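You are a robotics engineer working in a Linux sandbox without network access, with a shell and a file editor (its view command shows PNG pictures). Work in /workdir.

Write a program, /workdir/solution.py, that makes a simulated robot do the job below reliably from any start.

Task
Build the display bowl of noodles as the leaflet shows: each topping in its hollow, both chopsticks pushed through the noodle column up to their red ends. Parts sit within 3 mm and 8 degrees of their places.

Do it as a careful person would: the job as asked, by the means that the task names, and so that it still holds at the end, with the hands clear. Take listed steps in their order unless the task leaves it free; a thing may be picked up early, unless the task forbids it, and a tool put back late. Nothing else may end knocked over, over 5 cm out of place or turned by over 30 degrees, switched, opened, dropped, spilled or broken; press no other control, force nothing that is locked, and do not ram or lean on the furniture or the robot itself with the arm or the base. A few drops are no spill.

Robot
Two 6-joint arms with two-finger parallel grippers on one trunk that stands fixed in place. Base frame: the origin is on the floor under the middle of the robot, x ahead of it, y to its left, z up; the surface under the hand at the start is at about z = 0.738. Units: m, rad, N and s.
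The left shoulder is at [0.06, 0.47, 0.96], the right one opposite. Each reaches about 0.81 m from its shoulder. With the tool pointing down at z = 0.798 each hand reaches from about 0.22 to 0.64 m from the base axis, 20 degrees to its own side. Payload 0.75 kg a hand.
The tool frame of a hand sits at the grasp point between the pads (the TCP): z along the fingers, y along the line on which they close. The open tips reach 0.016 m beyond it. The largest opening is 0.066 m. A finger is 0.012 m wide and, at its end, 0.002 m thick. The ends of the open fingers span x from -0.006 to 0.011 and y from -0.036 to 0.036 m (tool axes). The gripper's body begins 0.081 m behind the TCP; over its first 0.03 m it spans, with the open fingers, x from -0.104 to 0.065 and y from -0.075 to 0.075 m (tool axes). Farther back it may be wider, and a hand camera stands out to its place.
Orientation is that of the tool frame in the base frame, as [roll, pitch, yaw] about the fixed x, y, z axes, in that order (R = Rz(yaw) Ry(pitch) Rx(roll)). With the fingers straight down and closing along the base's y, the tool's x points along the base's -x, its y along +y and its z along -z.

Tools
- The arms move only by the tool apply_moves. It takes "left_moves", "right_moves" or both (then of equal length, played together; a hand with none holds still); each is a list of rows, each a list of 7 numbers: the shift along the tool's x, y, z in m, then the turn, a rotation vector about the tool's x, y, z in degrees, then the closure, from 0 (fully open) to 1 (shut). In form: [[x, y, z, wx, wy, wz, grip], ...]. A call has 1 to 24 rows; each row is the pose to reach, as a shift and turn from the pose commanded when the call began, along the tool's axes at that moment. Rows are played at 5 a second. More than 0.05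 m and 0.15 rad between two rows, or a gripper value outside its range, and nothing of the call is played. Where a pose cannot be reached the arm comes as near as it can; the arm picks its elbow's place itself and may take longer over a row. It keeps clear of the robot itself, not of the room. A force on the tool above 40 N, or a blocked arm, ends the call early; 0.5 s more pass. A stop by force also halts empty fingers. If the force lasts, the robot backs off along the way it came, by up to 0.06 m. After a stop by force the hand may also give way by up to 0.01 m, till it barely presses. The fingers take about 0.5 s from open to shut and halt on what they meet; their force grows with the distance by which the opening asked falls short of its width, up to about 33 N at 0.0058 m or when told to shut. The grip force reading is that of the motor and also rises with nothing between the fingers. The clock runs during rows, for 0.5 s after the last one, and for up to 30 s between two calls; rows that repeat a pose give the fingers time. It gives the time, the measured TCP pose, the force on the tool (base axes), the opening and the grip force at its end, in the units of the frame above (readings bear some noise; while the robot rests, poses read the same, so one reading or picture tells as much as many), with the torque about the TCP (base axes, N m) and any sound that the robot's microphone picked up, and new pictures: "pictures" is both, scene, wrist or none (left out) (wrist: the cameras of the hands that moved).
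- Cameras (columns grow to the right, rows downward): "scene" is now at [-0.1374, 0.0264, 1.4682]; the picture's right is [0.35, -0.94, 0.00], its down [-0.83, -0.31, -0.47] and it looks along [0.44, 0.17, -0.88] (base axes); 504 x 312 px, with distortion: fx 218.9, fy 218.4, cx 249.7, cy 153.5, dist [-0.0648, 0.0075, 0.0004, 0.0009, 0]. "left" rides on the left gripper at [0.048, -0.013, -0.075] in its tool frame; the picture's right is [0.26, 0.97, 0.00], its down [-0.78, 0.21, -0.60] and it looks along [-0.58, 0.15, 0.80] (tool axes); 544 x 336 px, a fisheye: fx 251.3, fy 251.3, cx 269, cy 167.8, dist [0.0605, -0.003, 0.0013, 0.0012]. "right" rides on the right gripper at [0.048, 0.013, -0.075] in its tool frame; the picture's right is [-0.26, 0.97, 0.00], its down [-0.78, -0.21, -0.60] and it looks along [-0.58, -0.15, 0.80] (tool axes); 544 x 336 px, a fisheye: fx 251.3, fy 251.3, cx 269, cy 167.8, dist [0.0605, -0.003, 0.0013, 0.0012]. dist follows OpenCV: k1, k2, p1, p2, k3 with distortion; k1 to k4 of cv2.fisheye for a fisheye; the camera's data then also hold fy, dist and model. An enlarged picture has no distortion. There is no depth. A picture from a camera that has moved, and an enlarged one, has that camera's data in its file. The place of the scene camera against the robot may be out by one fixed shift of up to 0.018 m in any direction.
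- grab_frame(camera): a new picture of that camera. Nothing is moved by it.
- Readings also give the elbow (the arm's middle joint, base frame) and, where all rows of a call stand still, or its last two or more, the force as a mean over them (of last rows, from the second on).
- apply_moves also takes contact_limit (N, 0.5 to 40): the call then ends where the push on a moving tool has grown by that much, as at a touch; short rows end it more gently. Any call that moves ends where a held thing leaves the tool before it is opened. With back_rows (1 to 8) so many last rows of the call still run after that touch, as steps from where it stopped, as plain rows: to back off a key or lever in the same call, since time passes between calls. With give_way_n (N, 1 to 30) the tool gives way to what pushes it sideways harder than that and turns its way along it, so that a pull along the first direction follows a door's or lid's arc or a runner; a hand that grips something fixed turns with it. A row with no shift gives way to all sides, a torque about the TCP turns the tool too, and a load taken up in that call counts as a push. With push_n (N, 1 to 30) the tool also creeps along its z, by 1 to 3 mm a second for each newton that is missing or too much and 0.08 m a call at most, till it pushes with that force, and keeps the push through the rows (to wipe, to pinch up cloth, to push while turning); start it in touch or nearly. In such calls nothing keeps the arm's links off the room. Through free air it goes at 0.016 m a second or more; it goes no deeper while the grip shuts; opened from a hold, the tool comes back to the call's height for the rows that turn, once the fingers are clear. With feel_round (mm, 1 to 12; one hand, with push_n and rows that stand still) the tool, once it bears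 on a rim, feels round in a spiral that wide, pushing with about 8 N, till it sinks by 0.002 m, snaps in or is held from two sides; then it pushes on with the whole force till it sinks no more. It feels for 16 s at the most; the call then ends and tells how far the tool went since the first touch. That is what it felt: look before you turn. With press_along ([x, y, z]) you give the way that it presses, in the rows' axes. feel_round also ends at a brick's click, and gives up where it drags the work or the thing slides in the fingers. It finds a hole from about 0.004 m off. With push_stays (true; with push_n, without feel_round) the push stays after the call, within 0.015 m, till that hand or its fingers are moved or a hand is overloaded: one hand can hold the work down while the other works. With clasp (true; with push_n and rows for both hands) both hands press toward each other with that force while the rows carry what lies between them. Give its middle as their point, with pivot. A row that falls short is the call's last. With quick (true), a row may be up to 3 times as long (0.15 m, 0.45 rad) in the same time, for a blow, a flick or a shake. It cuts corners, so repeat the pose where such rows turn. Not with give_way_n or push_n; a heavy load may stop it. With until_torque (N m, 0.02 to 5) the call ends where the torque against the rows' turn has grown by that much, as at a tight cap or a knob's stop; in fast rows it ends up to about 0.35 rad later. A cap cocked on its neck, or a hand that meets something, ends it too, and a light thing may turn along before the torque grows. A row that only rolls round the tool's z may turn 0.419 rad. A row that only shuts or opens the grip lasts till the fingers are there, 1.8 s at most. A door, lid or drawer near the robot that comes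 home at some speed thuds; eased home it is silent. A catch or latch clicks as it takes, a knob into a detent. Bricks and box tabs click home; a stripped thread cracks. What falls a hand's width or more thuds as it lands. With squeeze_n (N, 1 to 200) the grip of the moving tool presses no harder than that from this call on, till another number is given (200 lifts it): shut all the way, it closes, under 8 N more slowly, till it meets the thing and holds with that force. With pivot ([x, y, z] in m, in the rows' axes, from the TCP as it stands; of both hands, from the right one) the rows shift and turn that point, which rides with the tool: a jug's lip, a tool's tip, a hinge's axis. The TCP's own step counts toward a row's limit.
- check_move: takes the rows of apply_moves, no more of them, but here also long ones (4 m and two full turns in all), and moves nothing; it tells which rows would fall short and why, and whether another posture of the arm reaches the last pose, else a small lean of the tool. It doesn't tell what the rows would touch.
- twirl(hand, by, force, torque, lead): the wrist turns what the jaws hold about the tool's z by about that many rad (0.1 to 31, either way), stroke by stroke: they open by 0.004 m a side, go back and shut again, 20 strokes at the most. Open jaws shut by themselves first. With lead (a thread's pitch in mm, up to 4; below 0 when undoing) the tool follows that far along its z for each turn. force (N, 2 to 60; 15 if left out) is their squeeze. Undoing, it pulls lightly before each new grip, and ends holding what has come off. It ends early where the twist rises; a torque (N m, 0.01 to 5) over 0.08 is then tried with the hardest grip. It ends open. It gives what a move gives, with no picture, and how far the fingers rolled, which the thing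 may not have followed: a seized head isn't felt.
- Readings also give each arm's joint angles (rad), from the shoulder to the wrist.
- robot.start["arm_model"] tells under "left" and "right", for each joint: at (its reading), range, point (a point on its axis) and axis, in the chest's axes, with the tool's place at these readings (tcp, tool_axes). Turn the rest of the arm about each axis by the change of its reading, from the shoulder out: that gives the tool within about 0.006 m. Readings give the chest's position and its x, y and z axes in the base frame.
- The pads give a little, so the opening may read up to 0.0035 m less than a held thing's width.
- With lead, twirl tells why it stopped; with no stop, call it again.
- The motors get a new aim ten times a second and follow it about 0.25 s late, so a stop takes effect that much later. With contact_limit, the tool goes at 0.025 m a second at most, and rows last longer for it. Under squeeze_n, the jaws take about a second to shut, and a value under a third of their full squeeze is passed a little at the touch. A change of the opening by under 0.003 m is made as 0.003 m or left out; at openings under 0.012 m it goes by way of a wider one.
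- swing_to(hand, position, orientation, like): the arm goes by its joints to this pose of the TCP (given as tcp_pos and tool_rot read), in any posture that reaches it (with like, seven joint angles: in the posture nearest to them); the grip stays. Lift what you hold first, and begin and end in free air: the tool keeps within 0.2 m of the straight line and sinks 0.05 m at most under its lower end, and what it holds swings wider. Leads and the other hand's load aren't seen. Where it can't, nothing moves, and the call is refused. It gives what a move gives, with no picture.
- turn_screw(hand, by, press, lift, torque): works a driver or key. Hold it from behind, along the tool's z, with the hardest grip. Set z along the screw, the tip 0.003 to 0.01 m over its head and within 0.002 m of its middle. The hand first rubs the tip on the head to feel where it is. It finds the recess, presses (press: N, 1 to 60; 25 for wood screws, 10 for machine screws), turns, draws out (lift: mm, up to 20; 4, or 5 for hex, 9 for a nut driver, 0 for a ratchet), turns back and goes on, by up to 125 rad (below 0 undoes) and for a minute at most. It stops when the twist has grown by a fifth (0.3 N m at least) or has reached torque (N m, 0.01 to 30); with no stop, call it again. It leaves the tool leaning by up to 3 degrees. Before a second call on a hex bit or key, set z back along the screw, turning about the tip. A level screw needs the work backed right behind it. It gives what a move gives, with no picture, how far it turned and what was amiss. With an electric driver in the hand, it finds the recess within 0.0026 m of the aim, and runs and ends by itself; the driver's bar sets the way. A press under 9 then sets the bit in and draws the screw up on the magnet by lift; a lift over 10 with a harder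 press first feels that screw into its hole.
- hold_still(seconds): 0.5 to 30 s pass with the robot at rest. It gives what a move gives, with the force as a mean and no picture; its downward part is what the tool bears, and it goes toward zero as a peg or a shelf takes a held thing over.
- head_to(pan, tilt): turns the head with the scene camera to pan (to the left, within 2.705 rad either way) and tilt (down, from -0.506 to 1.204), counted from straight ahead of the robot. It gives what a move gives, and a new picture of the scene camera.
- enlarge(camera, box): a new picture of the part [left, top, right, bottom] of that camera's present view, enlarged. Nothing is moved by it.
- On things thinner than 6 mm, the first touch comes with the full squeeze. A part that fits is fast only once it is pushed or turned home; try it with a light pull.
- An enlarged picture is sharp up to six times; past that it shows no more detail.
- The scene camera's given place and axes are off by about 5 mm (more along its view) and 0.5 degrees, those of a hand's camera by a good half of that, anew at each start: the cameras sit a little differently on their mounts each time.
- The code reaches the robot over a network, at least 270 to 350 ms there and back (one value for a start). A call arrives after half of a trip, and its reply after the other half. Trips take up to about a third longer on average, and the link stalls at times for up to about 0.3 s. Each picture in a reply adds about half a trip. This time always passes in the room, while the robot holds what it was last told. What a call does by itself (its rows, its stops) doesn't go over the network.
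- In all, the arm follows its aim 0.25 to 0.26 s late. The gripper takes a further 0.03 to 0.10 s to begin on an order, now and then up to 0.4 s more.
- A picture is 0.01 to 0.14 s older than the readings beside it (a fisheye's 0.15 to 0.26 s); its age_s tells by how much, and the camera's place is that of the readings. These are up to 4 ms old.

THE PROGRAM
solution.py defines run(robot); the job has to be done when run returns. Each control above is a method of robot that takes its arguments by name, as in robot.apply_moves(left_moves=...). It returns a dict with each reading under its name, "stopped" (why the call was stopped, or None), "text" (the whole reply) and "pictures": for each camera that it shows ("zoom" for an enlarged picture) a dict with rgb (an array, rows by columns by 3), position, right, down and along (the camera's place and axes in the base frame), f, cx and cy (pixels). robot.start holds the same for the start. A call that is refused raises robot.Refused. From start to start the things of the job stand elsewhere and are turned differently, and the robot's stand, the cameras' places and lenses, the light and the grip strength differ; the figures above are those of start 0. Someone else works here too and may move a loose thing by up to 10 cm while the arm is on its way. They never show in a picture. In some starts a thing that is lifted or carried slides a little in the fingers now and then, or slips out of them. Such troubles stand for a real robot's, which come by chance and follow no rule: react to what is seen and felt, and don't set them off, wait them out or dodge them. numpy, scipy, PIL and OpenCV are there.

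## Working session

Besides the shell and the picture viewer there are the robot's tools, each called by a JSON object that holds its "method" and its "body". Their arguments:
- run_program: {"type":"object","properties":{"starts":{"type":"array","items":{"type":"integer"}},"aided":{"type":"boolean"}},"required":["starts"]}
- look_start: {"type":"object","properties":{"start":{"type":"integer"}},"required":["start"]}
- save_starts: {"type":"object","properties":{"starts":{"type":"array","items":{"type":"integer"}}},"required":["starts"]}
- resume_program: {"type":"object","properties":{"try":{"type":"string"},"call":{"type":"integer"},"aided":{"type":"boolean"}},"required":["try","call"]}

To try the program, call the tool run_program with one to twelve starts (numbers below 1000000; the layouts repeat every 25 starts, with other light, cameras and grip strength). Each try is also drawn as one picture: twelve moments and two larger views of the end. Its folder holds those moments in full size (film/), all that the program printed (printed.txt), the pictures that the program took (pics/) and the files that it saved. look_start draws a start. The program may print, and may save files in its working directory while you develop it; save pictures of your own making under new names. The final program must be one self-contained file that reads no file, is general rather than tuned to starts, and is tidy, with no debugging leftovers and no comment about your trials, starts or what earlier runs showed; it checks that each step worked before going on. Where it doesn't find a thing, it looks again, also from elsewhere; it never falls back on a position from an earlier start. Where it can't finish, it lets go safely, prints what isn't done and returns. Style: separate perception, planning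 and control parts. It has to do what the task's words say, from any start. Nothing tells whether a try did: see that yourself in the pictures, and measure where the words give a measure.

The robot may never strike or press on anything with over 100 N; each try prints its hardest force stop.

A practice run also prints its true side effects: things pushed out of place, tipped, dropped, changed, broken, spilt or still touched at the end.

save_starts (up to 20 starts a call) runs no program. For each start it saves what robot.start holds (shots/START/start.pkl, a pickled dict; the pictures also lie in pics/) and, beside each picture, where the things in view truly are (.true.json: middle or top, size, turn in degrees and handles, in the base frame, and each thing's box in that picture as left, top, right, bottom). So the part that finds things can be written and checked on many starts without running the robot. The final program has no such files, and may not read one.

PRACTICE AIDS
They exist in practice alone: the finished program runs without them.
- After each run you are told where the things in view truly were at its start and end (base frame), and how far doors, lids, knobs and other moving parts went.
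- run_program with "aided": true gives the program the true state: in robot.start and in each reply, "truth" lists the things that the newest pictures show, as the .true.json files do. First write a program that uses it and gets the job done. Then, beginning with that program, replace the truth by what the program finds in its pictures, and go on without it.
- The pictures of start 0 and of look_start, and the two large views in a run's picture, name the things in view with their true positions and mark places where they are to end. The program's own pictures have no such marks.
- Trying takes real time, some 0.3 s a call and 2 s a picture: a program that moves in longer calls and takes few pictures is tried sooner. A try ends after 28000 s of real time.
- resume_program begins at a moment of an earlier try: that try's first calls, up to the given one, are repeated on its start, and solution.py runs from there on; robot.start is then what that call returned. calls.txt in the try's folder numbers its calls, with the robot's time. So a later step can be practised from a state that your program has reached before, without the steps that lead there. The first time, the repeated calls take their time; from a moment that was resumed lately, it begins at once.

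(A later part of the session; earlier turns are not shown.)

```bash
cd /workdir && cat src/36_table.py src/38_eyes.py
```

```text
# ======================================================================================
# Perception: the table and what lies on it
# ======================================================================================

def disc(radius):
    return cv2.getStructuringElement(cv2.MORPH_ELLIPSE, (2 * radius + 1, 2 * radius + 1))


def regions(mask, least):
    """The connected parts of a mask that have at least so many pixels."""
    _, labels, stats, _ = cv2.connectedComponentsWithStats(mask.astype(np.uint8), connectivity=4)
    return [labels == label for label in np.flatnonzero(stats[1:, cv2.CC_STAT_AREA] >= least) + 1]


def tone_of(colours):
    """Colours as red against green, green against blue, and lightness, all on a log scale."""
    red, green, blue = np.moveaxis(np.log(colours + 10), -1, 0)
    return np.stack([red - green, green - blue, (red + green) / 2], -1)


class TableMap:
    """A view laid flat on the table, a millimetre to the pixel, and where it shows bare table."""
    CORNER = np.array([0.16, -0.72])
    SIZE = (700, 1440)

    def __init__(self, view, height, surely_table, solids=()):
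        self.view, self.height = view, height
        self.points = self.place(np.stack(np.meshgrid(*map(np.arange, self.SIZE)), -1))
        coarse = self.points[::4, ::4]
        pixels = view.project(self.points)
        self.picture = view.colours(pixels, 0.6, True)
        self.valid = (view.framed(pixels) & (self.picture.max(-1) > 2)
                      & (cv2.resize(view.blocked(coarse, 4 * MM).astype(np.float32), self.SIZE) == 0))
        light = np.log(cv2.GaussianBlur(self.picture, (0, 0), 1.0) + 20)
        slope = np.sqrt(sum((cv2.Sobel(light, -1, *way) ** 2).sum(-1) for way in ((1, 0), (0, 1)))) / 8
        tint = light - light.mean(-1, keepdims=True)
        sample = self.valid & (inside_by(surely_table, self.points) > 0) & ~self.shadow(solids, 5)
        if sample.sum() < 3000:
            raise Trouble('the table is not in view')
        plain = self.valid & (slope < 0.012 + 3 * np.median(slope[sample]))
        plain &= length(tint - np.median(tint[sample & plain], 0)) < 0.07
        plain = cv2.morphologyEx(plain.astype(np.uint8), cv2.MORPH_OPEN, disc(3))
        self.bare = np.any([np.zeros_like(sample)] + [each for each in regions(plain, 2000)
                                                      if (each & sample).sum() > 1000], 0)
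        weight = self.bare[::4, ::4, None].astype(np.float32)
        total = cv2.GaussianBlur(np.dstack([self.picture[::4, ::4] * weight, weight]), (0, 0), 14)
        total += 1e-4 * total.mean((0, 1)) + 1e-12
        self.ground = cv2.resize(total[..., :3] / total[..., 3:], self.SIZE)
        self.tone = tone_of(np.median(self.picture[self.bare], 0)) * [1, 1, 0]

    def place(self, cells):
        flat = self.CORNER + np.asarray(cells) * MM
        return np.concatenate([flat, np.full(flat.shape[:-1] + (1,), self.height)], -1)

    def cells(self, points):
        """The cells at which the view shows points that lie above the table."""
        eye = self.view.eye
        flat = eye + (points - eye) * ((self.height - eye[2]) / np.minimum(points[..., 2] - eye[2], -MM))[..., None]
        return np.clip(np.round((flat[..., :2] - self.CORNER) / MM), -4000, 4000).astype(np.int32)

    def shadow(self, solids, margin=0):
        """Where the view shows solids."""
        mask = np.zeros(self.valid.shape, np.uint8)
        for solid, pose in solids:
            outline = cv2.convexHull(self.cells(moved(pose, solid.corners)))
            cv2.fillConvexPoly(mask, outline, 1)
            if margin:
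                cv2.polylines(mask, [outline], True, 1, 2 * margin)
        return mask > 0

    def shows_gone(self, thing):
        """Whether bare table shows where a thing is thought to be."""
        shadow = self.shadow(thing.solids)
        return self.bare[shadow].sum() > 0.3 * shadow.sum()

    def outline(self, mask):
        """The convex outline of a mask, on the table."""
        corners = cv2.approxPolyDP(cv2.convexHull(cv2.findNonZero(mask.astype(np.uint8))), 2.0, True)
        return self.place(corners[:, 0])[:, :2]


TONES = {
    FISH: (0.09, 0.0, 0.1), BAMBOO: (0.28, 0.58, 0.08), EGG: (0.1, 0.28, 0.1), PORK: (0.15, 0.15, -0.06),
    CORN: (0.27, 1.4, 0.04), ONION: (-0.33, 0.65, -0.28), MUSHROOM: (0.17, 0.14, -0.52), BUTTER: (0.06, 0.3, 0.26),
    SEAWEED: (0.0, 0.26, -1.1), COLUMN: (0.16, 0.72, 0.05), CHOPSTICK: (1.1, 0.35, -0.5),
    RACK: (0.17, 0.27, 0.07), REST: (0.23, 0.32, 0.05)}
FLAT_AXES = np.eye(3)[:2]
ON_TABLE = np.array([10 * MM, 10 * MM, 1 * MM, 0.3 * DEG, 0.3 * DEG, 20 * DEG])


def lying_poses(kind, height, step):
    """The poses in which a kind may stand, at the table's origin, with its rim moved by a step."""
    count = max(2, round(2 * np.pi / kind.looks * kind.radius / step))
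    return [flat_pose(0, 0, height + kind.rest, k * 2 * np.pi / kind.looks / count) for k in range(count)]


class Finder:
    """Finds things on the table: by their colour and outline first, and then by their edges."""

    def __init__(self, chart, scene):
        self.chart, self.scene = chart, scene
        board = [thing for thing in scene.loose if thing.kind is LEAFLET]
        self.shown = chart.valid & ~chart.shadow(scene.solids(scene.loose), 1)
        self.behind = chart.shadow([each for thing in board for each in thing.solids], 3)
        self.behind |= inside_by(scene.top, chart.points) < -0.04 * bool(chart.view.blockers)
        self.colours = np.maximum(chart.picture / chart.ground, 0)
        tone = tone_of(150 * self.colours) - tone_of(np.full(3, 150))
        shade = (length(tone[..., :2]) < 0.06) & (tone[..., 2] > -0.7) & (tone[..., 2] < 0.03)
        self.filled = cv2.morphologyEx((~chart.bare & ~shade).astype(np.uint8), cv2.MORPH_CLOSE, disc(2)) > 0
        self.filled &= self.shown
        for thing in scene.loose:
            if thing not in board:
                self.account_for(thing)

    def account_for(self, thing):
        """Masks a known thing, but not the places in a holder where a missing part may be."""
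        shadow = self.chart.shadow(thing.solids, 1)
        held, slots = HOLDERS.get(thing.kind, (None, []))
        if held and self.scene.missing(held) > 0:
            shadow &= ~self.chart.shadow([each for slot in slots for each in Thing(held, thing.pose @ slot).solids], 3)
        self.shown &= ~shadow
        self.filled &= self.shown

    def cells(self, points, shifts):
        cells = self.chart.cells(points + shifts[:, None])
        return np.clip(cells, 0, np.array(self.chart.SIZE) - 1) @ [1, self.chart.SIZE[0]]

    def look_at(self, kind, pose, shifts):
        """The mean tone of a kind at many shifts, and the shares of it that are filled and shown."""
        cells = self.cells(moved(pose, kind.shape.filling), shifts)
        shown = self.shown.ravel()[cells]
        count = np.maximum(shown.sum(1), 1)
        mean = np.einsum('sn,snk->sk', shown.astype(np.float32), self.colours.reshape(-1, 3)[cells]) / count[:, None]
        tone = tone_of(150 * mean) - tone_of(np.full(3, 150)) + self.scene.tone
        return tone, self.filled.ravel()[cells].sum(1) / count, shown.mean(1)

    def likeness(self, kind, pose, shifts):
        """How well a kind's colour and outline suit the picture at many shifts."""
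        tone, filled, shown = self.look_at(kind, pose, shifts)
        wanted = np.array(TONES[kind])
        off = (tone - wanted) / (np.array([0.1, 0.11, 0.22]) + np.array([0.2, 0.35, 0.1]) * length(wanted))
        around = moved(pose, kind.shape.middle + at_height(ring(kind.shape.radius + 7 * MM), 0))
        crowded = self.filled.ravel()[self.cells(around, shifts)].mean(1) * (kind in TOPPINGS)
        return np.exp(-0.5 * (off ** 2).sum(1)) * filled ** 3 * np.clip(2.5 * shown - 0.9, 0, 1) * (1 - 0.9 * crowded)

    def candidates(self, kind, count):
        """The best fits, with their scores, near the spots that look most like a kind."""
        stride = int(np.clip(np.ptp(kind.outline, axis=0).min() / 6, 3, 8))
        chosen = (self.filled & ~self.behind)[::stride, ::stride]
        spots = self.chart.points[::stride, ::stride][chosen]
        if not len(spots):
            return []
        eye = self.chart.view.eye
        poses = lying_poses(kind, self.scene.table, 9 * MM + kind.radius / 20)
        middles = [moved(pose, kind.shape.filling.mean(0) * [1, 1, 0.6]) for pose in poses]
        shifts = [eye + (spots - eye) * (eye[2] - at[2]) / (eye[2] - self.scene.table) - at for at in middles]
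        scores = np.array([self.likeness(kind, *each) for each in zip(poses, shifts)])
        found = []
        while len(found) < count and scores.max() > 0.1:
            best, spot = np.unravel_index(scores.argmax(), scores.shape)
            near = length(spots - spots[spot]) < np.clip(1.2 * kind.radius, 20 * MM, 40 * MM)
            likely = np.flatnonzero(scores[:, near].max(1) > 0.45 * scores[best, spot])
            starts = [shifted(poses[k], np.average(shifts[k][near], 0, scores[k, near] ** 8)) for k in likely]
            found.append(self.refined(kind, starts))
            covered = self.chart.shadow(found[-1][1].solids, 6)[::stride, ::stride][chosen]
            scores[:, near | covered] = 0
        return found

    def hinted(self, kind):
        """Fits where a holder has to stand for what it holds, or the other way round."""
        poses = []
        for (holder, (held, slots)), thing in itertools.product(HOLDERS.items(), self.scene.loose):
            if (kind, thing.kind) in ((holder, held), (held, holder)):
                poses += [thing.pose @ (slot if kind is held else inverse(slot)) for slot in slots]
        return [self.refined(kind, [pose]) for pose in poses]

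    def refined(self, kind, starts):
        view, shape = self.chart.view, kind.shape
        hidden = in_the_way(self.scene.solids(), view.eye, moved(starts[0], shape.middle), shape.radius + 30 * MM)
        if kind not in TOPPINGS:
            turns = [flat_pose(0, 0, 0, k * (3.3 * MM / kind.radius + 0.017)) for k in (-1, 0, 1)]
            starts = [start @ pose_of(shape.middle) @ each @ pose_of(-shape.middle) for start in starts for each in turns]
        shifts = shift_grid(6 * MM + 0.25 * min(shape.radius, 50 * MM), 1.5 * MM, FLAT_AXES)
        fit = search_edges(view, shape, starts, shifts, 1.2 * MM, ON_TABLE, hidden, 2 if kind in TOPPINGS else 3)
        own = [(solid, fit.pose) for solid in shape.solids]
        around = self.chart.shadow(own, 7) & ~self.chart.shadow(own, 3) & self.shown
        clear = 1 - self.filled[around].sum() / (around.sum() + 1) * (kind in TOPPINGS)
        score = fit.support * self.likeness(kind, fit.pose, np.zeros((1, 3)))[0] ** 0.2 * (0.6 + 0.4 * clear)
        return score, Thing(kind, fit.pose)

    def find(self):
        """Adds the missing things to the scene: the tall and the large first, and the surest first."""
        holders, standing = (RACK, REST), (COLUMN, SEAWEED, CHOPSTICK)
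        for kinds, least in ((standing, 0.5), (holders, 0.45), (TOPPINGS, 0.55), (KINDS, 0.45), (KINDS + holders, 0.36)):
            found = [each for kind in kinds if self.scene.missing(kind) > 0
                     for each in self.candidates(kind, self.scene.missing(kind) + 4)]
            found += [(1.3 * score, thing) for kind in kinds if self.scene.missing(kind) > 0
                      for score, thing in self.hinted(kind)]
            for score, thing in sorted(found, key=lambda pair: -pair[0]):
                shadow = self.chart.shadow(thing.solids)
                if score > least and self.scene.missing(thing.kind) > 0 and self.filled[shadow].mean() > 0.3:
                    self.scene.loose.append(thing)
                    self.account_for(thing)
def update_scene(scene, chart):
    """Strikes the things that a chart shows to be gone, adds those that it shows, and notes what stays unseen."""
    scene.loose = [thing for thing in scene.loose if thing.kind is LEAFLET or not chart.shows_gone(thing)]
    Finder(chart, scene).find()
    columns, rows = np.clip(chart.cells(scene.unseen), 0, np.array(chart.SIZE) - 1).T
    unseen = cv2.dilate(chart.bare.astype(np.uint8), disc(3))[rows, columns] == 0
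    unseen &= np.min([thing.distance(scene.unseen) for thing in scene.loose], 0) > 12 * MM
    scene.unseen = scene.unseen[unseen & (length(scene.unseen[:, :2] - scene.bowl[:2, 3]) > BOWL_RADIUS - 15 * MM)]




# ======================================================================================
# Perception: taking pictures with the head and with the hands
# ======================================================================================

def box_around(whole, points, aspect, least):
    """The box of a given aspect, within a view, that shows points."""
    pixels = whole.project(points)
    low, high = pixels.min(0), pixels.max(0)
    width = min(max(high[0] - low[0], (high[1] - low[1]) * aspect, least), whole.size[0], whole.size[1] * aspect)
    size = np.array([width, width / aspect]).astype(int)
    corner = np.clip((low + high - size) / 2, 0, whole.size - size).astype(int)
    return [*corner.tolist(), *(corner + size).tolist()]


def bounds(shape, pose, margin):
    return moved(pose, box_corners(shape.corners.min(0) - margin, shape.corners.max(0) + margin))


def across_sight(view, point):
    """Two axes across the line of sight to a point."""
    first = unit(np.cross(point - view.eye, view.pose[:3, 1]))
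    return np.array([first, unit(np.cross(point - view.eye, first))])


def fingertips(opening, signs=(1, -1)):
    return Shape([finger(sign, opening, FINGER_SECTIONS[:2]) for sign in signs])


def fit_fingertips(view, opening):
    """Where a view in the tool frame shows the fingertips; the support is that of the worse one."""
    def root(pose):
        return lambda _, points: moved(inverse(pose), points)[:, 2] < -11 * MM

    starts = [pose_of(unit(PAD - view.eye) * deeper * MM) for deeper in range(-14, 15, 2)]
    shifts = shift_grid(10 * MM, 0.7 * MM, across_sight(view, PAD))
    start = max(starts, key=lambda pose: edge_scores(view, fingertips(opening), pose, shifts, 0.6 * MM, root(pose)).max())
    leeway = np.r_[np.full(3, 3 * MM), np.full(3, 0.3 * DEG)]
    pose = search_edges(view, fingertips(opening), [start], shifts, 0.6 * MM, leeway, root(start)).pose
    return Fit(pose, min(agreement(view, fingertips(opening, [sign]), pose, root(pose)) for sign in (1, -1)))


class Head:
    """Looks over the table with the head camera, which stays where it is first turned."""
    ASPECT = 126 / 78
    BOWL_LEEWAY = np.r_[50 * MM, 50 * MM, 0.5 * MM, 0.1 * DEG, 0.1 * DEG, 10 * DEG]

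    def __init__(self, robot):
        self.robot = robot
        robot.head_to(pan=0.0, tilt=0.85)
        robot.hold_still(seconds=0.5)
        self.pose = None
        self.noodles = None

    def whole(self):
        return View(self.robot.grab_frame(camera='scene')['pictures']['scene'], self.pose)

    def enlarged(self, box):
        return self.robot.enlarge(camera='scene', box=box)['pictures']['zoom']

    def first_look(self):
        """Finds the empty bowl, levels the camera by it and maps its surface; gives the scene."""
        whole = self.whole()
        rough = spot_empty_bowl(whole, 0.81).pose
        halves = [rough[:3, 3] + at_height(rectangle(0.16, 0.26) + [x, 0], 0) for x in (-0.05, 0.05)]
        views = [View(self.enlarged(box_around(whole, half, self.ASPECT, 60)), whole.pose) for half in halves]
        fit = fit_empty_bowl(views, rough)
        if fit.support < 0.3:
            raise Trouble('the bowl is not to be seen')
        self.noodles = Noodles(views, fit.pose)
        bowl = flat_pose(*fit.pose[:3, 3], yaw_of(fit.pose))
        self.pose = bowl @ inverse(fit.pose) @ whole.pose
        return Scene(bowl[2, 3] - SURFACE_HEIGHT, bowl)

    def table_view(self, whole, table):
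        """A sharp view of all the table within the arms' reach."""
        tiles = []
        for near, far, side, high in ((0.17, 0.46, 0.66, 0.02), (0.42, 0.78, 0.62, 0.13)):
            pixels = whole.project(box_corners((near, -side, table), (far, side, table + high)))
            low, high = np.maximum(pixels.min(0), 0), np.minimum(pixels.max(0), whole.size)
            height = max(78, high[1] - low[1] - 10)
            width = height * self.ASPECT
            top = np.clip((low[1] + high[1] - height) / 2, 0, whole.size[1] - height)
            for left in np.linspace(low[0], high[0] - width, int(np.ceil((high[0] - low[0] - 8) / (width - 8)))):
                tiles.append(self.enlarged([int(left), int(top), int(left + width), int(top + height)]))
        return mosaic(whole, tiles)

    def find_bowl(self, scene, whole=None):
        """Finds the bowl again, by its rim and then by its noodles."""
        whole = whole or self.whole()
        for reach in (0.0, 0.16):
            near = scene.bowl
            if reach:
                near = search_edges(whole, RIM, [near], shift_grid(reach, 4 * MM, FLAT_AXES), 3 * MM, self.BOWL_LEEWAY).pose
            rim = moved(near, at_height(ring(BOWL_RADIUS + 15 * MM), 0))
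            view = View(self.enlarged(box_around(whole, rim, self.ASPECT, 60)), self.pose)
            for guess in (near, self.noodles.spot(view, near, 50 * MM).pose):
                fit = self.noodles.locate(view, guess, self.BOWL_LEEWAY, 8 * MM, replace(scene, bowl=guess).cover(view))
                if fit.support >= 25:
                    scene.bowl = flat_pose(*fit.pose[:2, 3], scene.bowl[2, 3], yaw_of(fit.pose))
                    return view
        raise Trouble('the bowl is not to be seen')

    def survey(self, scene):
        """Brings the scene up to date with all that the head can see."""
        whole = self.whole()
        if scene.top is not None:
            self.find_bowl(scene, whole)
        chart = TableMap(self.table_view(whole, scene.table), scene.table, rectangle(0.3, 0.7) + [0.47, scene.bowl[1, 3]])
        if scene.top is None:
            scene.top, scene.tone = chart.outline(chart.bare), chart.tone
            poses = [flat_pose(0.78, scene.bowl[1, 3], scene.table, yaw * DEG) for yaw in range(-20, 21, 4)]
            leeway = np.r_[20 * MM, 20 * MM, 1 * MM, 0.1 * DEG, 0.1 * DEG, 6 * DEG]
            board = search_edges(whole, LEAFLET.shape, poses, shift_grid(0.24, 8 * MM, FLAT_AXES), 5 * MM, leeway)
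            scene.loose.append(Thing(LEAFLET, board.pose))
        spots = chart.points[::10, ::10].reshape(-1, 3)
        in_reach = np.min([length((spots - SHOULDER[side])[:, :2]) for side in SIDES], 0) < 0.75
        scene.unseen = spots[in_reach & (inside_by(scene.top, spots) > -30 * MM)]
        update_scene(scene, chart)


class HandEye:
    """Looks at things with a hand's camera."""

    def __init__(self, robot, arm):
        self.robot, self.arm = robot, arm
        self.lens = robot.start['pictures'][arm.side]

    def look(self, points, least=70):
        """An enlarged view of points."""
        model = self.arm.model
        pose = model.camera(self.arm.joints)
        picture = self.robot.enlarge(camera=self.arm.side, box=box_around(View(self.lens, pose), points, 1.0, least))
        back = inverse(model.mount)
        blockers = [Hull(moved(back, hull.corners)) for hull in fingers(self.arm.opening)]
        return View(picture['pictures']['zoom'], pose, blockers)

    def find_fingers(self):
        """Corrects the camera's place on the hand by where it shows the fingertips."""
        model, opening = self.arm.model, self.arm.opening
        view = self.look(bounds(fingertips(opening), self.arm.tool, 9 * MM))
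        view.pose, view.blockers = model.mount, []
        fit = fit_fingertips(view, opening)
        if fit.support > 0.65:
            model.mount = inverse(fit.pose) @ model.mount
        return fit.support > 0.65

    def sighting(self, view, seen, known, error):
        return Sighting(self.arm.side, self.arm.joints, inverse(view.pose) @ seen, known, np.array(error))

    def find_bowl(self, view, noodles, scene, reach, held=()):
        """The bowl's pose by its noodles, or None."""
        leeway = np.r_[np.full(3, reach), np.full(3, 1 * DEG + 1.5 * reach)]
        fit = noodles.locate(view, scene.bowl, leeway, reach, scene.cover(view, held))
        return fit if fit.support >= 8 else None

    def find_standing(self, view, thing, scene, reach):
        """The fit of a thing that stands within a reach of where it is thought to be."""
        kind, shape = thing.kind, thing.kind.shape
        hidden = in_the_way(scene.solids([thing]), view.eye, thing.middle, shape.radius + reach)
        leeway = np.r_[reach, reach, 4 * MM, 0.7 * DEG, 0.7 * DEG, 15 * DEG]
        step = 2.5 * MM / kind.radius
        turns = [thing.pose @ pose_of(shape.middle) @ flat_pose(0, 0, 0, k * step) @ pose_of(-shape.middle) for k in (-1, 0, 1)]
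        starts = [shifted(pose, unit(thing.middle - view.eye) * deeper) for pose in turns for deeper in (-6 * MM, 0, 6 * MM)]
        across = across_sight(view, thing.middle)
        fit = search_edges(view, shape, starts, shift_grid(reach, 1 * MM, across), 0.8 * MM, leeway, hidden)
        if kind in TOPPINGS:
            yaws = np.arange(0, 2 * np.pi / kind.looks, 1.2 * MM / kind.radius)
            turned = search_edges(view, shape, [fit.pose @ flat_pose(0, 0, 0, yaw) for yaw in yaws],
                                  shift_grid(1.5 * MM, 0.5 * MM, across), 0.4 * MM, leeway, hidden)
            fit = max(fit, turned, key=lambda each: each.support)
        return fit

    def find_held(self, view, kind, pose, reach, hidden=None):
        """The fit of a part between the fingers, where it can shift along the pads and swivel."""
        pad = self.arm.tool @ pose_of(PAD)
        swivels = np.arange(-3, 4) * min(0.7 * reach / kind.shape.radius, 0.1) if reach > 2 * MM else [0]
        starts = [pad @ pose_of(rotation=about(1, angle)) @ inverse(pad) @ pose for angle in swivels]
        leeway = np.r_[reach, 1 * MM, reach, 1 * DEG, 2 * DEG, 2 * DEG]
        shifts = shift_grid(reach, 0.7 * MM, pad[:3, [0, 2]].T)
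        return search_edges(view, kind.shape, starts, shifts, 0.6 * MM, leeway, hidden, pivot=inverse(pose) @ pad)

    def find_seated(self, view, seat, home, hidden):
        """The fit of a part within the play of its seat."""
        shape, rocking = seat.kind.shape, seat.rocking
        tilts = shift_grid(rocking, rocking / 3, FLAT_AXES) if rocking > 1 * DEG else np.zeros((1, 3))
        starts = [home @ pose_of(rotation=turn(tilt)) for tilt in tilts]
        leeway = np.r_[np.full(3, 0.5 * MM), rocking / 2, rocking / 2, 2 * DEG]
        return search_edges(view, shape, starts, shift_grid(1 * MM, 0.5 * MM, home[:3, :2].T), 0.5 * MM, leeway, hidden)
```

```bash
cd /workdir && cat src/40_room.py src/42_transfers.py src/46_entries.py src/50_arm.py
```

```text
# ======================================================================================
# Planning: room to move in
# ======================================================================================

class Relief:
    """The heights of solids on a square grid, with each solid widened by a margin."""

    def __init__(self, solids, floor, middle, half, step, margin):
        self.corner, self.step = np.asarray(middle)[:2] - half, step
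        run = np.arange(int(2 * half / step) + 1) * step
        self.heights = np.full((len(run), len(run)), float(floor))
        for solid, pose in solids:
            corners = moved(pose, solid.corners)
            low = np.clip((corners.min(0)[:2] - margin - self.corner) / step, 0, len(run)).astype(int)
            high = np.clip((corners.max(0)[:2] + margin - self.corner) / step + 2, 0, len(run)).astype(int)
            if (high <= low).any():
                continue
            planes = solid.planes @ inverse(pose)
            x, y = self.corner[0] + run[low[0]:high[0], None, None], self.corner[1] + run[low[1]:high[1], None]
            room = margin * length(planes[:, :2]) - planes[:, 3] - x * planes[:, 0] - y * planes[:, 1]
            up = planes[:, 2] > -1e-6
            top = (room[..., up] / np.maximum(planes[up, 2], 1e-6)).min(-1)
            bottom = (room[..., ~up] / planes[~up, 2]).max(-1)
            window = self.heights[low[0]:high[0], low[1]:high[1]]
            np.maximum(window, np.where(top > bottom, np.minimum(top, corners[:, 2].max()), floor), out=window)

    def over(self, points):
        """How high the solids stand over points."""
        cells = np.clip((points[..., :2] - self.corner) / self.step + 0.5, 0, len(self.heights) - 1).astype(int)
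        return self.heights[cells[..., 0], cells[..., 1]] - points[..., 2]

    def lift(self, poses, points):
        """How far points that ride with each of many poses have to rise to clear the solids."""
        return self.over(points @ np.swapaxes(poses[..., :3, :3], -1, -2) + poses[..., None, :3, 3]).max(-1)


def table_relief(scene, margin, bowl=True):
    return Relief(scene.solids(bowl=bowl), scene.table, (0.4, 0.0), 0.9, 4 * MM, margin)


@lru_cache(maxsize=None)
def fingertip_points(opening_in_mm):
    return skin(fingers(opening_in_mm * MM)[::2], 3.5 * MM)


@lru_cache(maxsize=None)
def hand_points(side, opening_in_mm):
    return skin(fingers(opening_in_mm * MM)[1::2] + hand_body(side), 18 * MM)


def travel_path(model, start, goal, relief, points, gap):
    """Joint angles that take the points up, over all that is in the way, and down to a goal."""
    end = model.joints(goal)
    share = np.linspace(0, 1, 60)
    tools = model.tool(start + (end - start) * share[:, None])
    direct = tools[0, 2, 3] + (tools[-1, 2, 3] - tools[0, 2, 3]) * share
    heights = np.maximum(tools[:, 2, 3] + relief.lift(tools, points) + gap, direct)
    heights = np.minimum(np.maximum.accumulate(heights), np.maximum.accumulate(heights[::-1])[::-1])
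    run = np.r_[0, np.cumsum(length(np.diff(tools[:, :2, 3], axis=0)))]
    heights = (heights - 0.8 * np.maximum(np.abs(run[:, None] - run) - 20 * MM, 0)).max(1)
    heights = np.r_[np.linspace(direct[0], heights[0], 10), heights, np.linspace(heights[-1], direct[-1], 10)]
    tools = np.concatenate([tools[[0] * 10], tools, tools[[-1] * 10]])
    tools[:, 2, 3] = heights
    return np.clip(np.unwrap(model.joints(tools), axis=0), np.minimum(JOINT_LOW, start), np.maximum(JOINT_HIGH, start))


def viewpoints(model, relief, target, gap):
    """Tool poses from which a hand's camera looks down at a target, the handiest first."""
    toward = target - SHOULDER[model.side]
    azimuth = np.arctan2(toward[1], toward[0])
    tools = []
    for aside, lean, roll, far in itertools.product((-0.9, 0, 0.9), (-0.45, -0.2, 0.05, 0.3), np.arange(-2.7, 2.8, 0.45),
                                                    (0.19, 0.24, 0.3, 0.37)):
        tool = tool_pose((0, 0, 0), azimuth + aside, lean, roll)
        camera = tool @ model.mount
        if camera[2, 2] < -0.62:
            tools.append((shifted(tool, target - far * camera[:3, 2] - camera[:3, 3]), 14 * far + 4 * camera[2, 2]))
    tools, costs = map(np.array, zip(*tools))
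    costs += posture_costs(model, tools)
    points = np.vstack([hand_points(model.side, 66), fingertip_points(66)[::9]])
    costs[relief.lift(tools, points) > -gap] = np.inf
    sights = target + np.linspace(0.1, 1, 12)[:, None, None] * ((tools @ model.mount)[:, :3, 3] - target)
    costs += 4 * (relief.over(sights) > 0).any(0)
    order = np.argsort(costs)[:np.isfinite(costs).sum()]
    return tools[order], costs[order]


def varied_viewpoints(model, relief, target, count):
    """Viewpoints that differ as much as they can in each joint."""
    tools, costs = viewpoints(model, relief, target, 55 * MM)
    joints = model.joints(tools) * [2, 2, 2, 2, 2, 0.7]
    chosen = [0] if len(tools) else []
    while 0 < len(chosen) < min(count, len(tools)):
        chosen.append(np.argmax(length(joints[:, None] - joints[chosen]).min(1) - 0.4 * costs))
    return tools[chosen]
# ======================================================================================
# Planning: which hand takes a part, and how
# ======================================================================================

PITCHES = np.arange(-50, 51, 10) * DEG
PLATFORM_EDGE = 0.215


@dataclass
class Hold:
    """The tool's pose in a part's frame, the part's width between the fingers, and a cost."""
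    tool: np.ndarray
    width: float
    cost: float = 0.0


@dataclass
class Transfer:
    """A part's way to a goal, which is in a seat or else on the table."""
    side: str
    thing: Thing
    hold: Hold
    opening: float
    goal: np.ndarray
    seat: Seat
    cost: float


@lru_cache(maxsize=None)
def holds_of(kind):
    holds = []
    for direction, half_turn, pitch in itertools.product(kind.grips, (0, np.pi), PITCHES):
        across = heading(direction)
        spans = kind.outline @ across[:2] * MM
        point = np.array([kind.grip_at[0], 0, kind.grip_at[1] + 4 * MM * abs(np.sin(pitch)) * (kind in TOPPINGS)])
        point += across * ((spans.min() + spans.max()) / 2 - point @ across)
        rotation = about(2, direction + half_turn - np.pi / 2) @ about(1, np.pi + pitch)
        by_its_ends = kind in (EGG, BAMBOO) and direction == 0
        holds.append(Hold(pose_of(point, rotation) @ pose_of(-PAD), np.ptp(spans), 1.5 * by_its_ends))
    return holds


def release_opening(width):
    return max(width + 4 * MM, 13 * MM)


def posture_costs(model, tools):
    """How awkward tool poses are for an arm; infinite where it cannot take them."""
    joints = model.joints(tools)
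    slack = np.minimum(joints - JOINT_LOW, JOINT_HIGH - joints)
    read = forward(model.side, joints)
    from_shoulder = length(read[..., :2, 3] - SHOULDER[model.side][:2])
    camera_down = -(tools[..., :3, :3] @ unit(PAD - model.mount[:3, 3]))[..., 2]
    costs = (np.clip(1 - slack / [0.3, 0.15, 0.5, 0.3, 0.25, 0.2], 0, 1) ** 2).sum(-1) * 3
    costs += 4 * (1 + tools[..., 2, 2]) + 3 * np.clip(0.85 - camera_down, 0, 1) + 0.3 * joints[..., 3] ** 2
    costs += np.clip((0.23 - from_shoulder) / 0.03, 0, 3) + np.clip((PLATFORM_EDGE + 0.01 - read[..., 0, 3]) / 0.02, 0, 2)
    return np.where(slack.min(-1) > 0.02, costs, np.inf)


def free_spots(scene, side, thing):
    """Two spots on the table, handy for an arm and apart from each other, with room for a part."""
    spots = np.array(list(itertools.product(np.arange(0.27, 0.62, 0.015), np.arange(-0.6, 0.61, 0.015))))
    rooms = [inside_by(scene.top, spots)] + [each.distance(spots) for each in scene.loose if each is not thing]
    rooms += [length(spots - middle) - BOWL_RADIUS - 30 * MM for middle in [scene.bowl[:2, 3], *scene.bowl_way]]
    room = np.min(rooms, 0) - thing.kind.radius
    costs = np.clip(60 * MM - room, 0, None) / (12 * MM) + length(spots - thing.pose[:2, 3]) / 0.25
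    costs += ((length(spots - SHOULDER[side][:2]) - 0.39) / 0.08) ** 2 + np.where(room < 22 * MM, np.inf, 0)
    first = costs.argmin()
    second = (costs + 100 * (length(spots - spots[first]) < 0.1)).argmin()
    return [spots[index] for index in (first, second) if np.isfinite(costs[index])]


class Planner:
    """Weighs the ways of moving parts, in the scene as it is known when the planner is made."""
    FINGER_MARGINS = (6 * MM, 3.5 * MM, 1.5 * MM)
    TIGHTNESS = np.array([0.0, 0.7, 2.5, np.inf])
    SEAT_WEIGHT = 1.5
    DETOUR = 5.0

    def __init__(self, scene, models):
        self.scene, self.models = scene, models
        self._reliefs = {}

    def reliefs(self, thing, middle):
        key = (thing, *np.round(middle[:2], 3))
        if key not in self._reliefs:
            solids, floor = self.scene.solids([thing]), self.scene.table
            self._reliefs[key] = [Relief(solids, floor, middle, 0.26, 4 * MM, 9 * MM)] + [
                Relief(solids, floor, middle, 0.07, 1 * MM, margin) for margin in self.FINGER_MARGINS]
        return self._reliefs[key]

    def costs(self, side, thing, poses, openings, approach):
        """The cost of each hold of a part at each of some poses that lie at one spot."""
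        model = self.models[side]
        tools = np.asarray(poses)[:, None] @ np.array([hold.tool for hold in holds_of(thing.kind)])
        costs = np.maximum(posture_costs(model, tools), 0.5 * posture_costs(model, shifted(tools, approach)))
        if np.isinf(costs).all():
            return costs
        coarse, *fine = self.reliefs(thing, (tools[..., :3, :3] @ PAD + tools[..., :3, 3]).mean((0, 1)))
        sizes = np.broadcast_to(np.round(np.asarray(openings) / MM).astype(int), costs.shape)
        for size in np.unique(sizes):
            chosen = (sizes == size) & np.isfinite(costs)
            _, first, back = np.unique(np.round(tools[chosen], 5) + 0.0, True, True, axis=0)
            distinct = tools[chosen][first]
            touching = sum(relief.lift(distinct, fingertip_points(size)) > -1.5 * MM for relief in fine)
            low = np.clip(coarse.lift(distinct, hand_points(side, size)) / (12 * MM) + 1.4, 0, None)
            costs[chosen] += (self.TIGHTNESS[touching] + np.where(low < 1, low, np.inf))[back.ravel()]
        return costs

    def pick_costs(self, side, thing, poses):
        """The cost of each hold of a part at each of some poses, and how far to open for it."""
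        holds = holds_of(thing.kind)
        wide, narrow = ([min(hold.width + more, FULL_OPENING) for hold in holds] for more in (16 * MM, 9 * MM))
        roomy, tight = (self.costs(side, thing, poses, each, UP * thing.kind.hover) for each in (wide, narrow))
        return np.minimum(roomy, tight + 1) + [hold.cost for hold in holds], np.where(roomy < tight + 1, wide, narrow)

    def seat_costs(self, side, thing, seat):
        """The poses in which a part fills a seat, and the cost of each hold at each of them."""
        home, holds = self.scene.host_of(seat) @ seat.home, holds_of(seat.kind)
        poses = [home @ flat_pose(0, 0, 0, k * 2 * np.pi / seat.kind.turns) for k in range(seat.kind.turns)]
        approach = home[:3, :3] @ seat.way * (seat.depth + 20 * MM)
        costs = self.costs(side, thing, poses, [release_opening(hold.width) for hold in holds], approach)
        cameras = np.array([hold.tool for hold in holds]) @ self.models[side].mount
        in_sight = (unit(seat.lead - cameras[:, :3, 3]) * cameras[:, :3, 2]).sum(1) > np.cos(31 * DEG)
        return poses, self.SEAT_WEIGHT * np.where(in_sight, costs, np.inf)

    def transfers(self, thing, seats, sides=SIDES):
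        """The ways of taking a part to one of some seats or, with none given, aside; the best first.

        Where no hold suits both ends, the part is put down on the way to be taken anew.
        """
        found, holds = [], holds_of(thing.kind)
        for side in sides:
            (picks,), (openings,) = self.pick_costs(side, thing, [thing.pose])
            if np.isinf(picks).all():
                continue
            ends = [(seat, *self.seat_costs(side, thing, seat)) for seat in seats]
            onward = np.min([costs.min(0) for _, _, costs in ends] or [np.zeros(len(holds))], 0)
            if not seats or (picks + onward).min() > picks.min() + onward.min() + self.DETOUR:
                ends += [(None, *end) for end in self.stops(side, thing, onward)]
            for seat, poses, costs in ends:
                totals = picks + costs.min(0)
                found += [Transfer(side, thing, holds[k], openings[k], poses[costs[:, k].argmin()], seat, totals[k])
                          for k in np.flatnonzero(np.isfinite(totals))]
        return sorted(found, key=lambda transfer: transfer.cost)

    def stops(self, side, thing, onward):
        """Poses on the table, and the cost of each hold there with that of the best way onward."""
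        for spot in free_spots(self.scene, side, thing) if thing.kind.stands_free else []:
            poses = [flat_pose(*spot, self.scene.table, k * np.pi / 8) for k in range(16)]
            costs, _ = self.pick_costs(side, thing, poses)
            yield poses, costs + (costs + onward).min(1, keepdims=True) + self.DETOUR
# ======================================================================================
# Planning: the last millimetres into a hollow
# ======================================================================================

def entry_poses(seat, outward, attempt):
    """Poses about a hollow's mouth that dip a part's low side in, draw it to the wall and set it upright."""
    kind = seat.kind
    low = outward[:2] * (-1) ** attempt
    if len(kind.outline) <= 8:
        low = np.sign(low)
    low = unit(low)
    slope = np.clip(low * 1.1 / np.abs(kind.outline).max(0), -0.06, 0.06)
    stages = [(-1.0, 4.5, 1), (-1.0, 1.5, 1), (-1.0, -1, 1), (-1.0, -2.5, 1), (1.0, -2.5, 1), (2.5, -2.5, 1), (-0.5, -3, 1),
              (2.0, -3.5, 1), (1.5, -4.5, 0.5), (0.5, -6, 0), (0, -8, 0)]
    return [pose_of(np.r_[low * ahead, height] * MM, turn(np.r_[-slope[1], slope[0], 0] * share)) for ahead, height, share in stages]


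# ======================================================================================
# Control: one arm
# ======================================================================================

def lag(side, joints, ways):
    """How far the joints stay from their aim after moving the given ways, each from -1 to 1."""
    lever = weight_levers(side, joints)[..., 1:2]
    sag = np.array([0, 2, 8, 0, 0, 0]) + lever * [0, 51.5, 0, 0, 0, 0]
    friction = np.array([3, 5, 7, 4, 4, 4]) + lever * [0, 23.5, 0, 0, 0, 0]
    return (sag - ways * friction) / 1000


def park_pose(side):
    return tool_pose([0.25, -0.55 * MIRROR[side], 1.05], 0)


class Arm:
    """Moves an arm along paths of joint angles, ahead of its friction and sag."""
    ROW_SHIFT, ROW_TURN, ROWS = 40 * MM, 0.13, 24

    def __init__(self, robot, side):
        self.robot, self.side = robot, side
        self.model = ArmModel(side, inverse(read_tool(robot.start, side)) @ told_pose(robot.start['pictures'][side]))
        self.grip = 0.0
        self.ways = np.zeros(6)
        self.parked = True
        pose = park_pose(side)
        self.read(robot.swing_to(hand=side, position=pose[:3, 3].tolist(),
                                 orientation=Rotation.from_matrix(pose[:3, :3]).as_euler('xyz').tolist()))
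        self.aim, self.wish = backward(side, pose), self.joints

    def read(self, reply):
        self.reply = reply
        self.joints = backward(self.side, read_tool(reply, self.side))
        self.opening = reply[self.side + '_gripper_width']

    @property
    def tool(self):
        return self.model.tool(self.joints)

    def rows(self, aims):
        steps = inverse(forward(self.side, self.aim)) @ forward(self.side, aims)
        return np.c_[steps[:, :3, 3], turn_vector(steps) / DEG, np.full(len(aims), self.grip)].tolist()

    def play(self, aims, **options):
        """Plays aims for the joints as rows; gives what cut them short, if anything did."""
        reply = self.robot.apply_moves(**{self.side + '_moves': self.rows(np.array(aims))}, pictures='none', **options)
        self.read(reply)
        self.aim = aims[-1]
        cut = reply['stopped'] or next((key for key in reply if 'out of reach' in key), None)
        if cut:
            self.aim = self.wish = self.joints
            self.ways = np.zeros(6)
        return cut

    def follow(self, path, speed=1.0, free=True):
        """Moves along a path; in free air, where the joints come to rest tells where their aim is."""
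        self.parked = False
        path = np.vstack([self.joints if free else self.wish, path])
        tools = forward(self.side, path)
        steps = inverse(tools[:-1]) @ tools[1:]
        sizes = np.maximum(length(steps[:, :3, 3]) / (self.ROW_SHIFT - 8 * MM), length(turn_vector(steps)) / self.ROW_TURN)
        run = np.r_[0, np.cumsum(sizes / speed + 1e-9)]
        ends = np.linspace(0, run[-1], int(run[-1] / (self.ROWS - 5)) + 2)
        for begin, end in zip(ends, ends[1:]):
            count = int(np.ceil(end - begin)) + 2 * (end - begin > 0.5)
            pace = np.minimum(np.minimum(np.arange(count) + 1, count - np.arange(count)), 2.5)
            marks = np.r_[begin, begin + (end - begin) * np.cumsum(pace) / pace.sum()]
            self.trace(np.array([np.interp(marks, run, angles) for angles in path.T]).T)
        if free:
            self.aim = self.aim + 0.8 * (self.joints - self.wish) * (np.abs(self.ways) == 1)

    def trace(self, points):
        """Moves from the first of some joint angles through the others, one to a row."""
        aims = []
        for before, point in zip(points, points[1:]):
            self.ways = np.clip(self.ways + (point - before) / 0.0008, -1, 1)
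            aims.append(point - lag(self.side, point, self.ways))
        self.wish = points[-1]
        aims = self.spaced(aims)
        for first in range(0, len(aims), self.ROWS):
            cut = self.play(aims[first:first + self.ROWS])
            if cut:
                raise Halt(cut)

    def spaced(self, aims):
        """Aims with more of them put in where two lie too far apart for a row."""
        spaced = [self.aim]
        for aim in aims:
            step = step_between(*forward(self.side, [spaced[-1], aim]))
            count = int(max(length(step[:3]) / 0.048, length(step[3:]) / 0.145)) + 1
            spaced += list(np.linspace(spaced[-1], aim, count + 1)[1:])
        return spaced[1:]

    def line(self, goals, speed=0.5, free=True):
        """Moves the tool in straight lines through goals."""
        goals = [self.tool if free else self.model.tool(self.wish)] + list(goals)
        tools = [blend(a, b, share) for a, b in zip(goals, goals[1:]) for share in np.linspace(0, 1, 9)[1:]]
        self.follow(self.model.joints(np.array(tools)), speed, free)

    def settle(self, goal, point, across=0.5 * MM, height=1.5 * MM, tries=4):
        """Brings a point that rides with the tool to where the goal has it.

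        The wrist makes the last correction across, as its steps are the finest.
        """
        for _ in range(tries):
            miss = moved(goal, point) - moved(self.tool, point)
            if length(miss[:2]) < across and abs(miss[2]) < height:
                return True
            joints = self.model.joints(goal)
            if abs(miss[2]) < height and length(miss[:2]) < 3 * MM:
                joints = self.by_wrist(goal, point)
            self.follow([np.where(np.abs(joints - self.joints) > 0.001, joints, self.joints)])
        return False

    def by_wrist(self, goal, point):
        """The joint angles at which the wrist alone has brought a point over its place."""
        def misses(wrist):
            tool = self.model.tool(np.r_[self.joints[:3], wrist])
            return np.r_[(moved(tool, point) - moved(goal, point))[:2] / MM, turn_vector(tool @ inverse(goal)) / (2 * DEG)]

        return np.r_[self.joints[:3], least_squares(misses, self.joints[3:]).x]

    def press(self, goals):
        """Aims the tool at goals, one to a row, while it may touch something."""
        self.trace(np.vstack([self.wish, self.model.joints(np.array(goals))]))

    def relax(self):
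        """Takes the aim back to where the joints are."""
        self.wish, self.ways = self.joints, np.zeros(6)
        self.play(self.spaced([self.wish - lag(self.side, self.wish, self.ways)]))

    def open_to(self, opening):
        grip = float(np.clip(1 - opening / FULL_OPENING, 0, 1))
        if abs(grip - self.grip) > 0.03:
            self.grip = grip
            self.play([self.aim] * 2)

    def shut(self):
        self.grip = 1.0
        self.play([self.aim] * 3)
```

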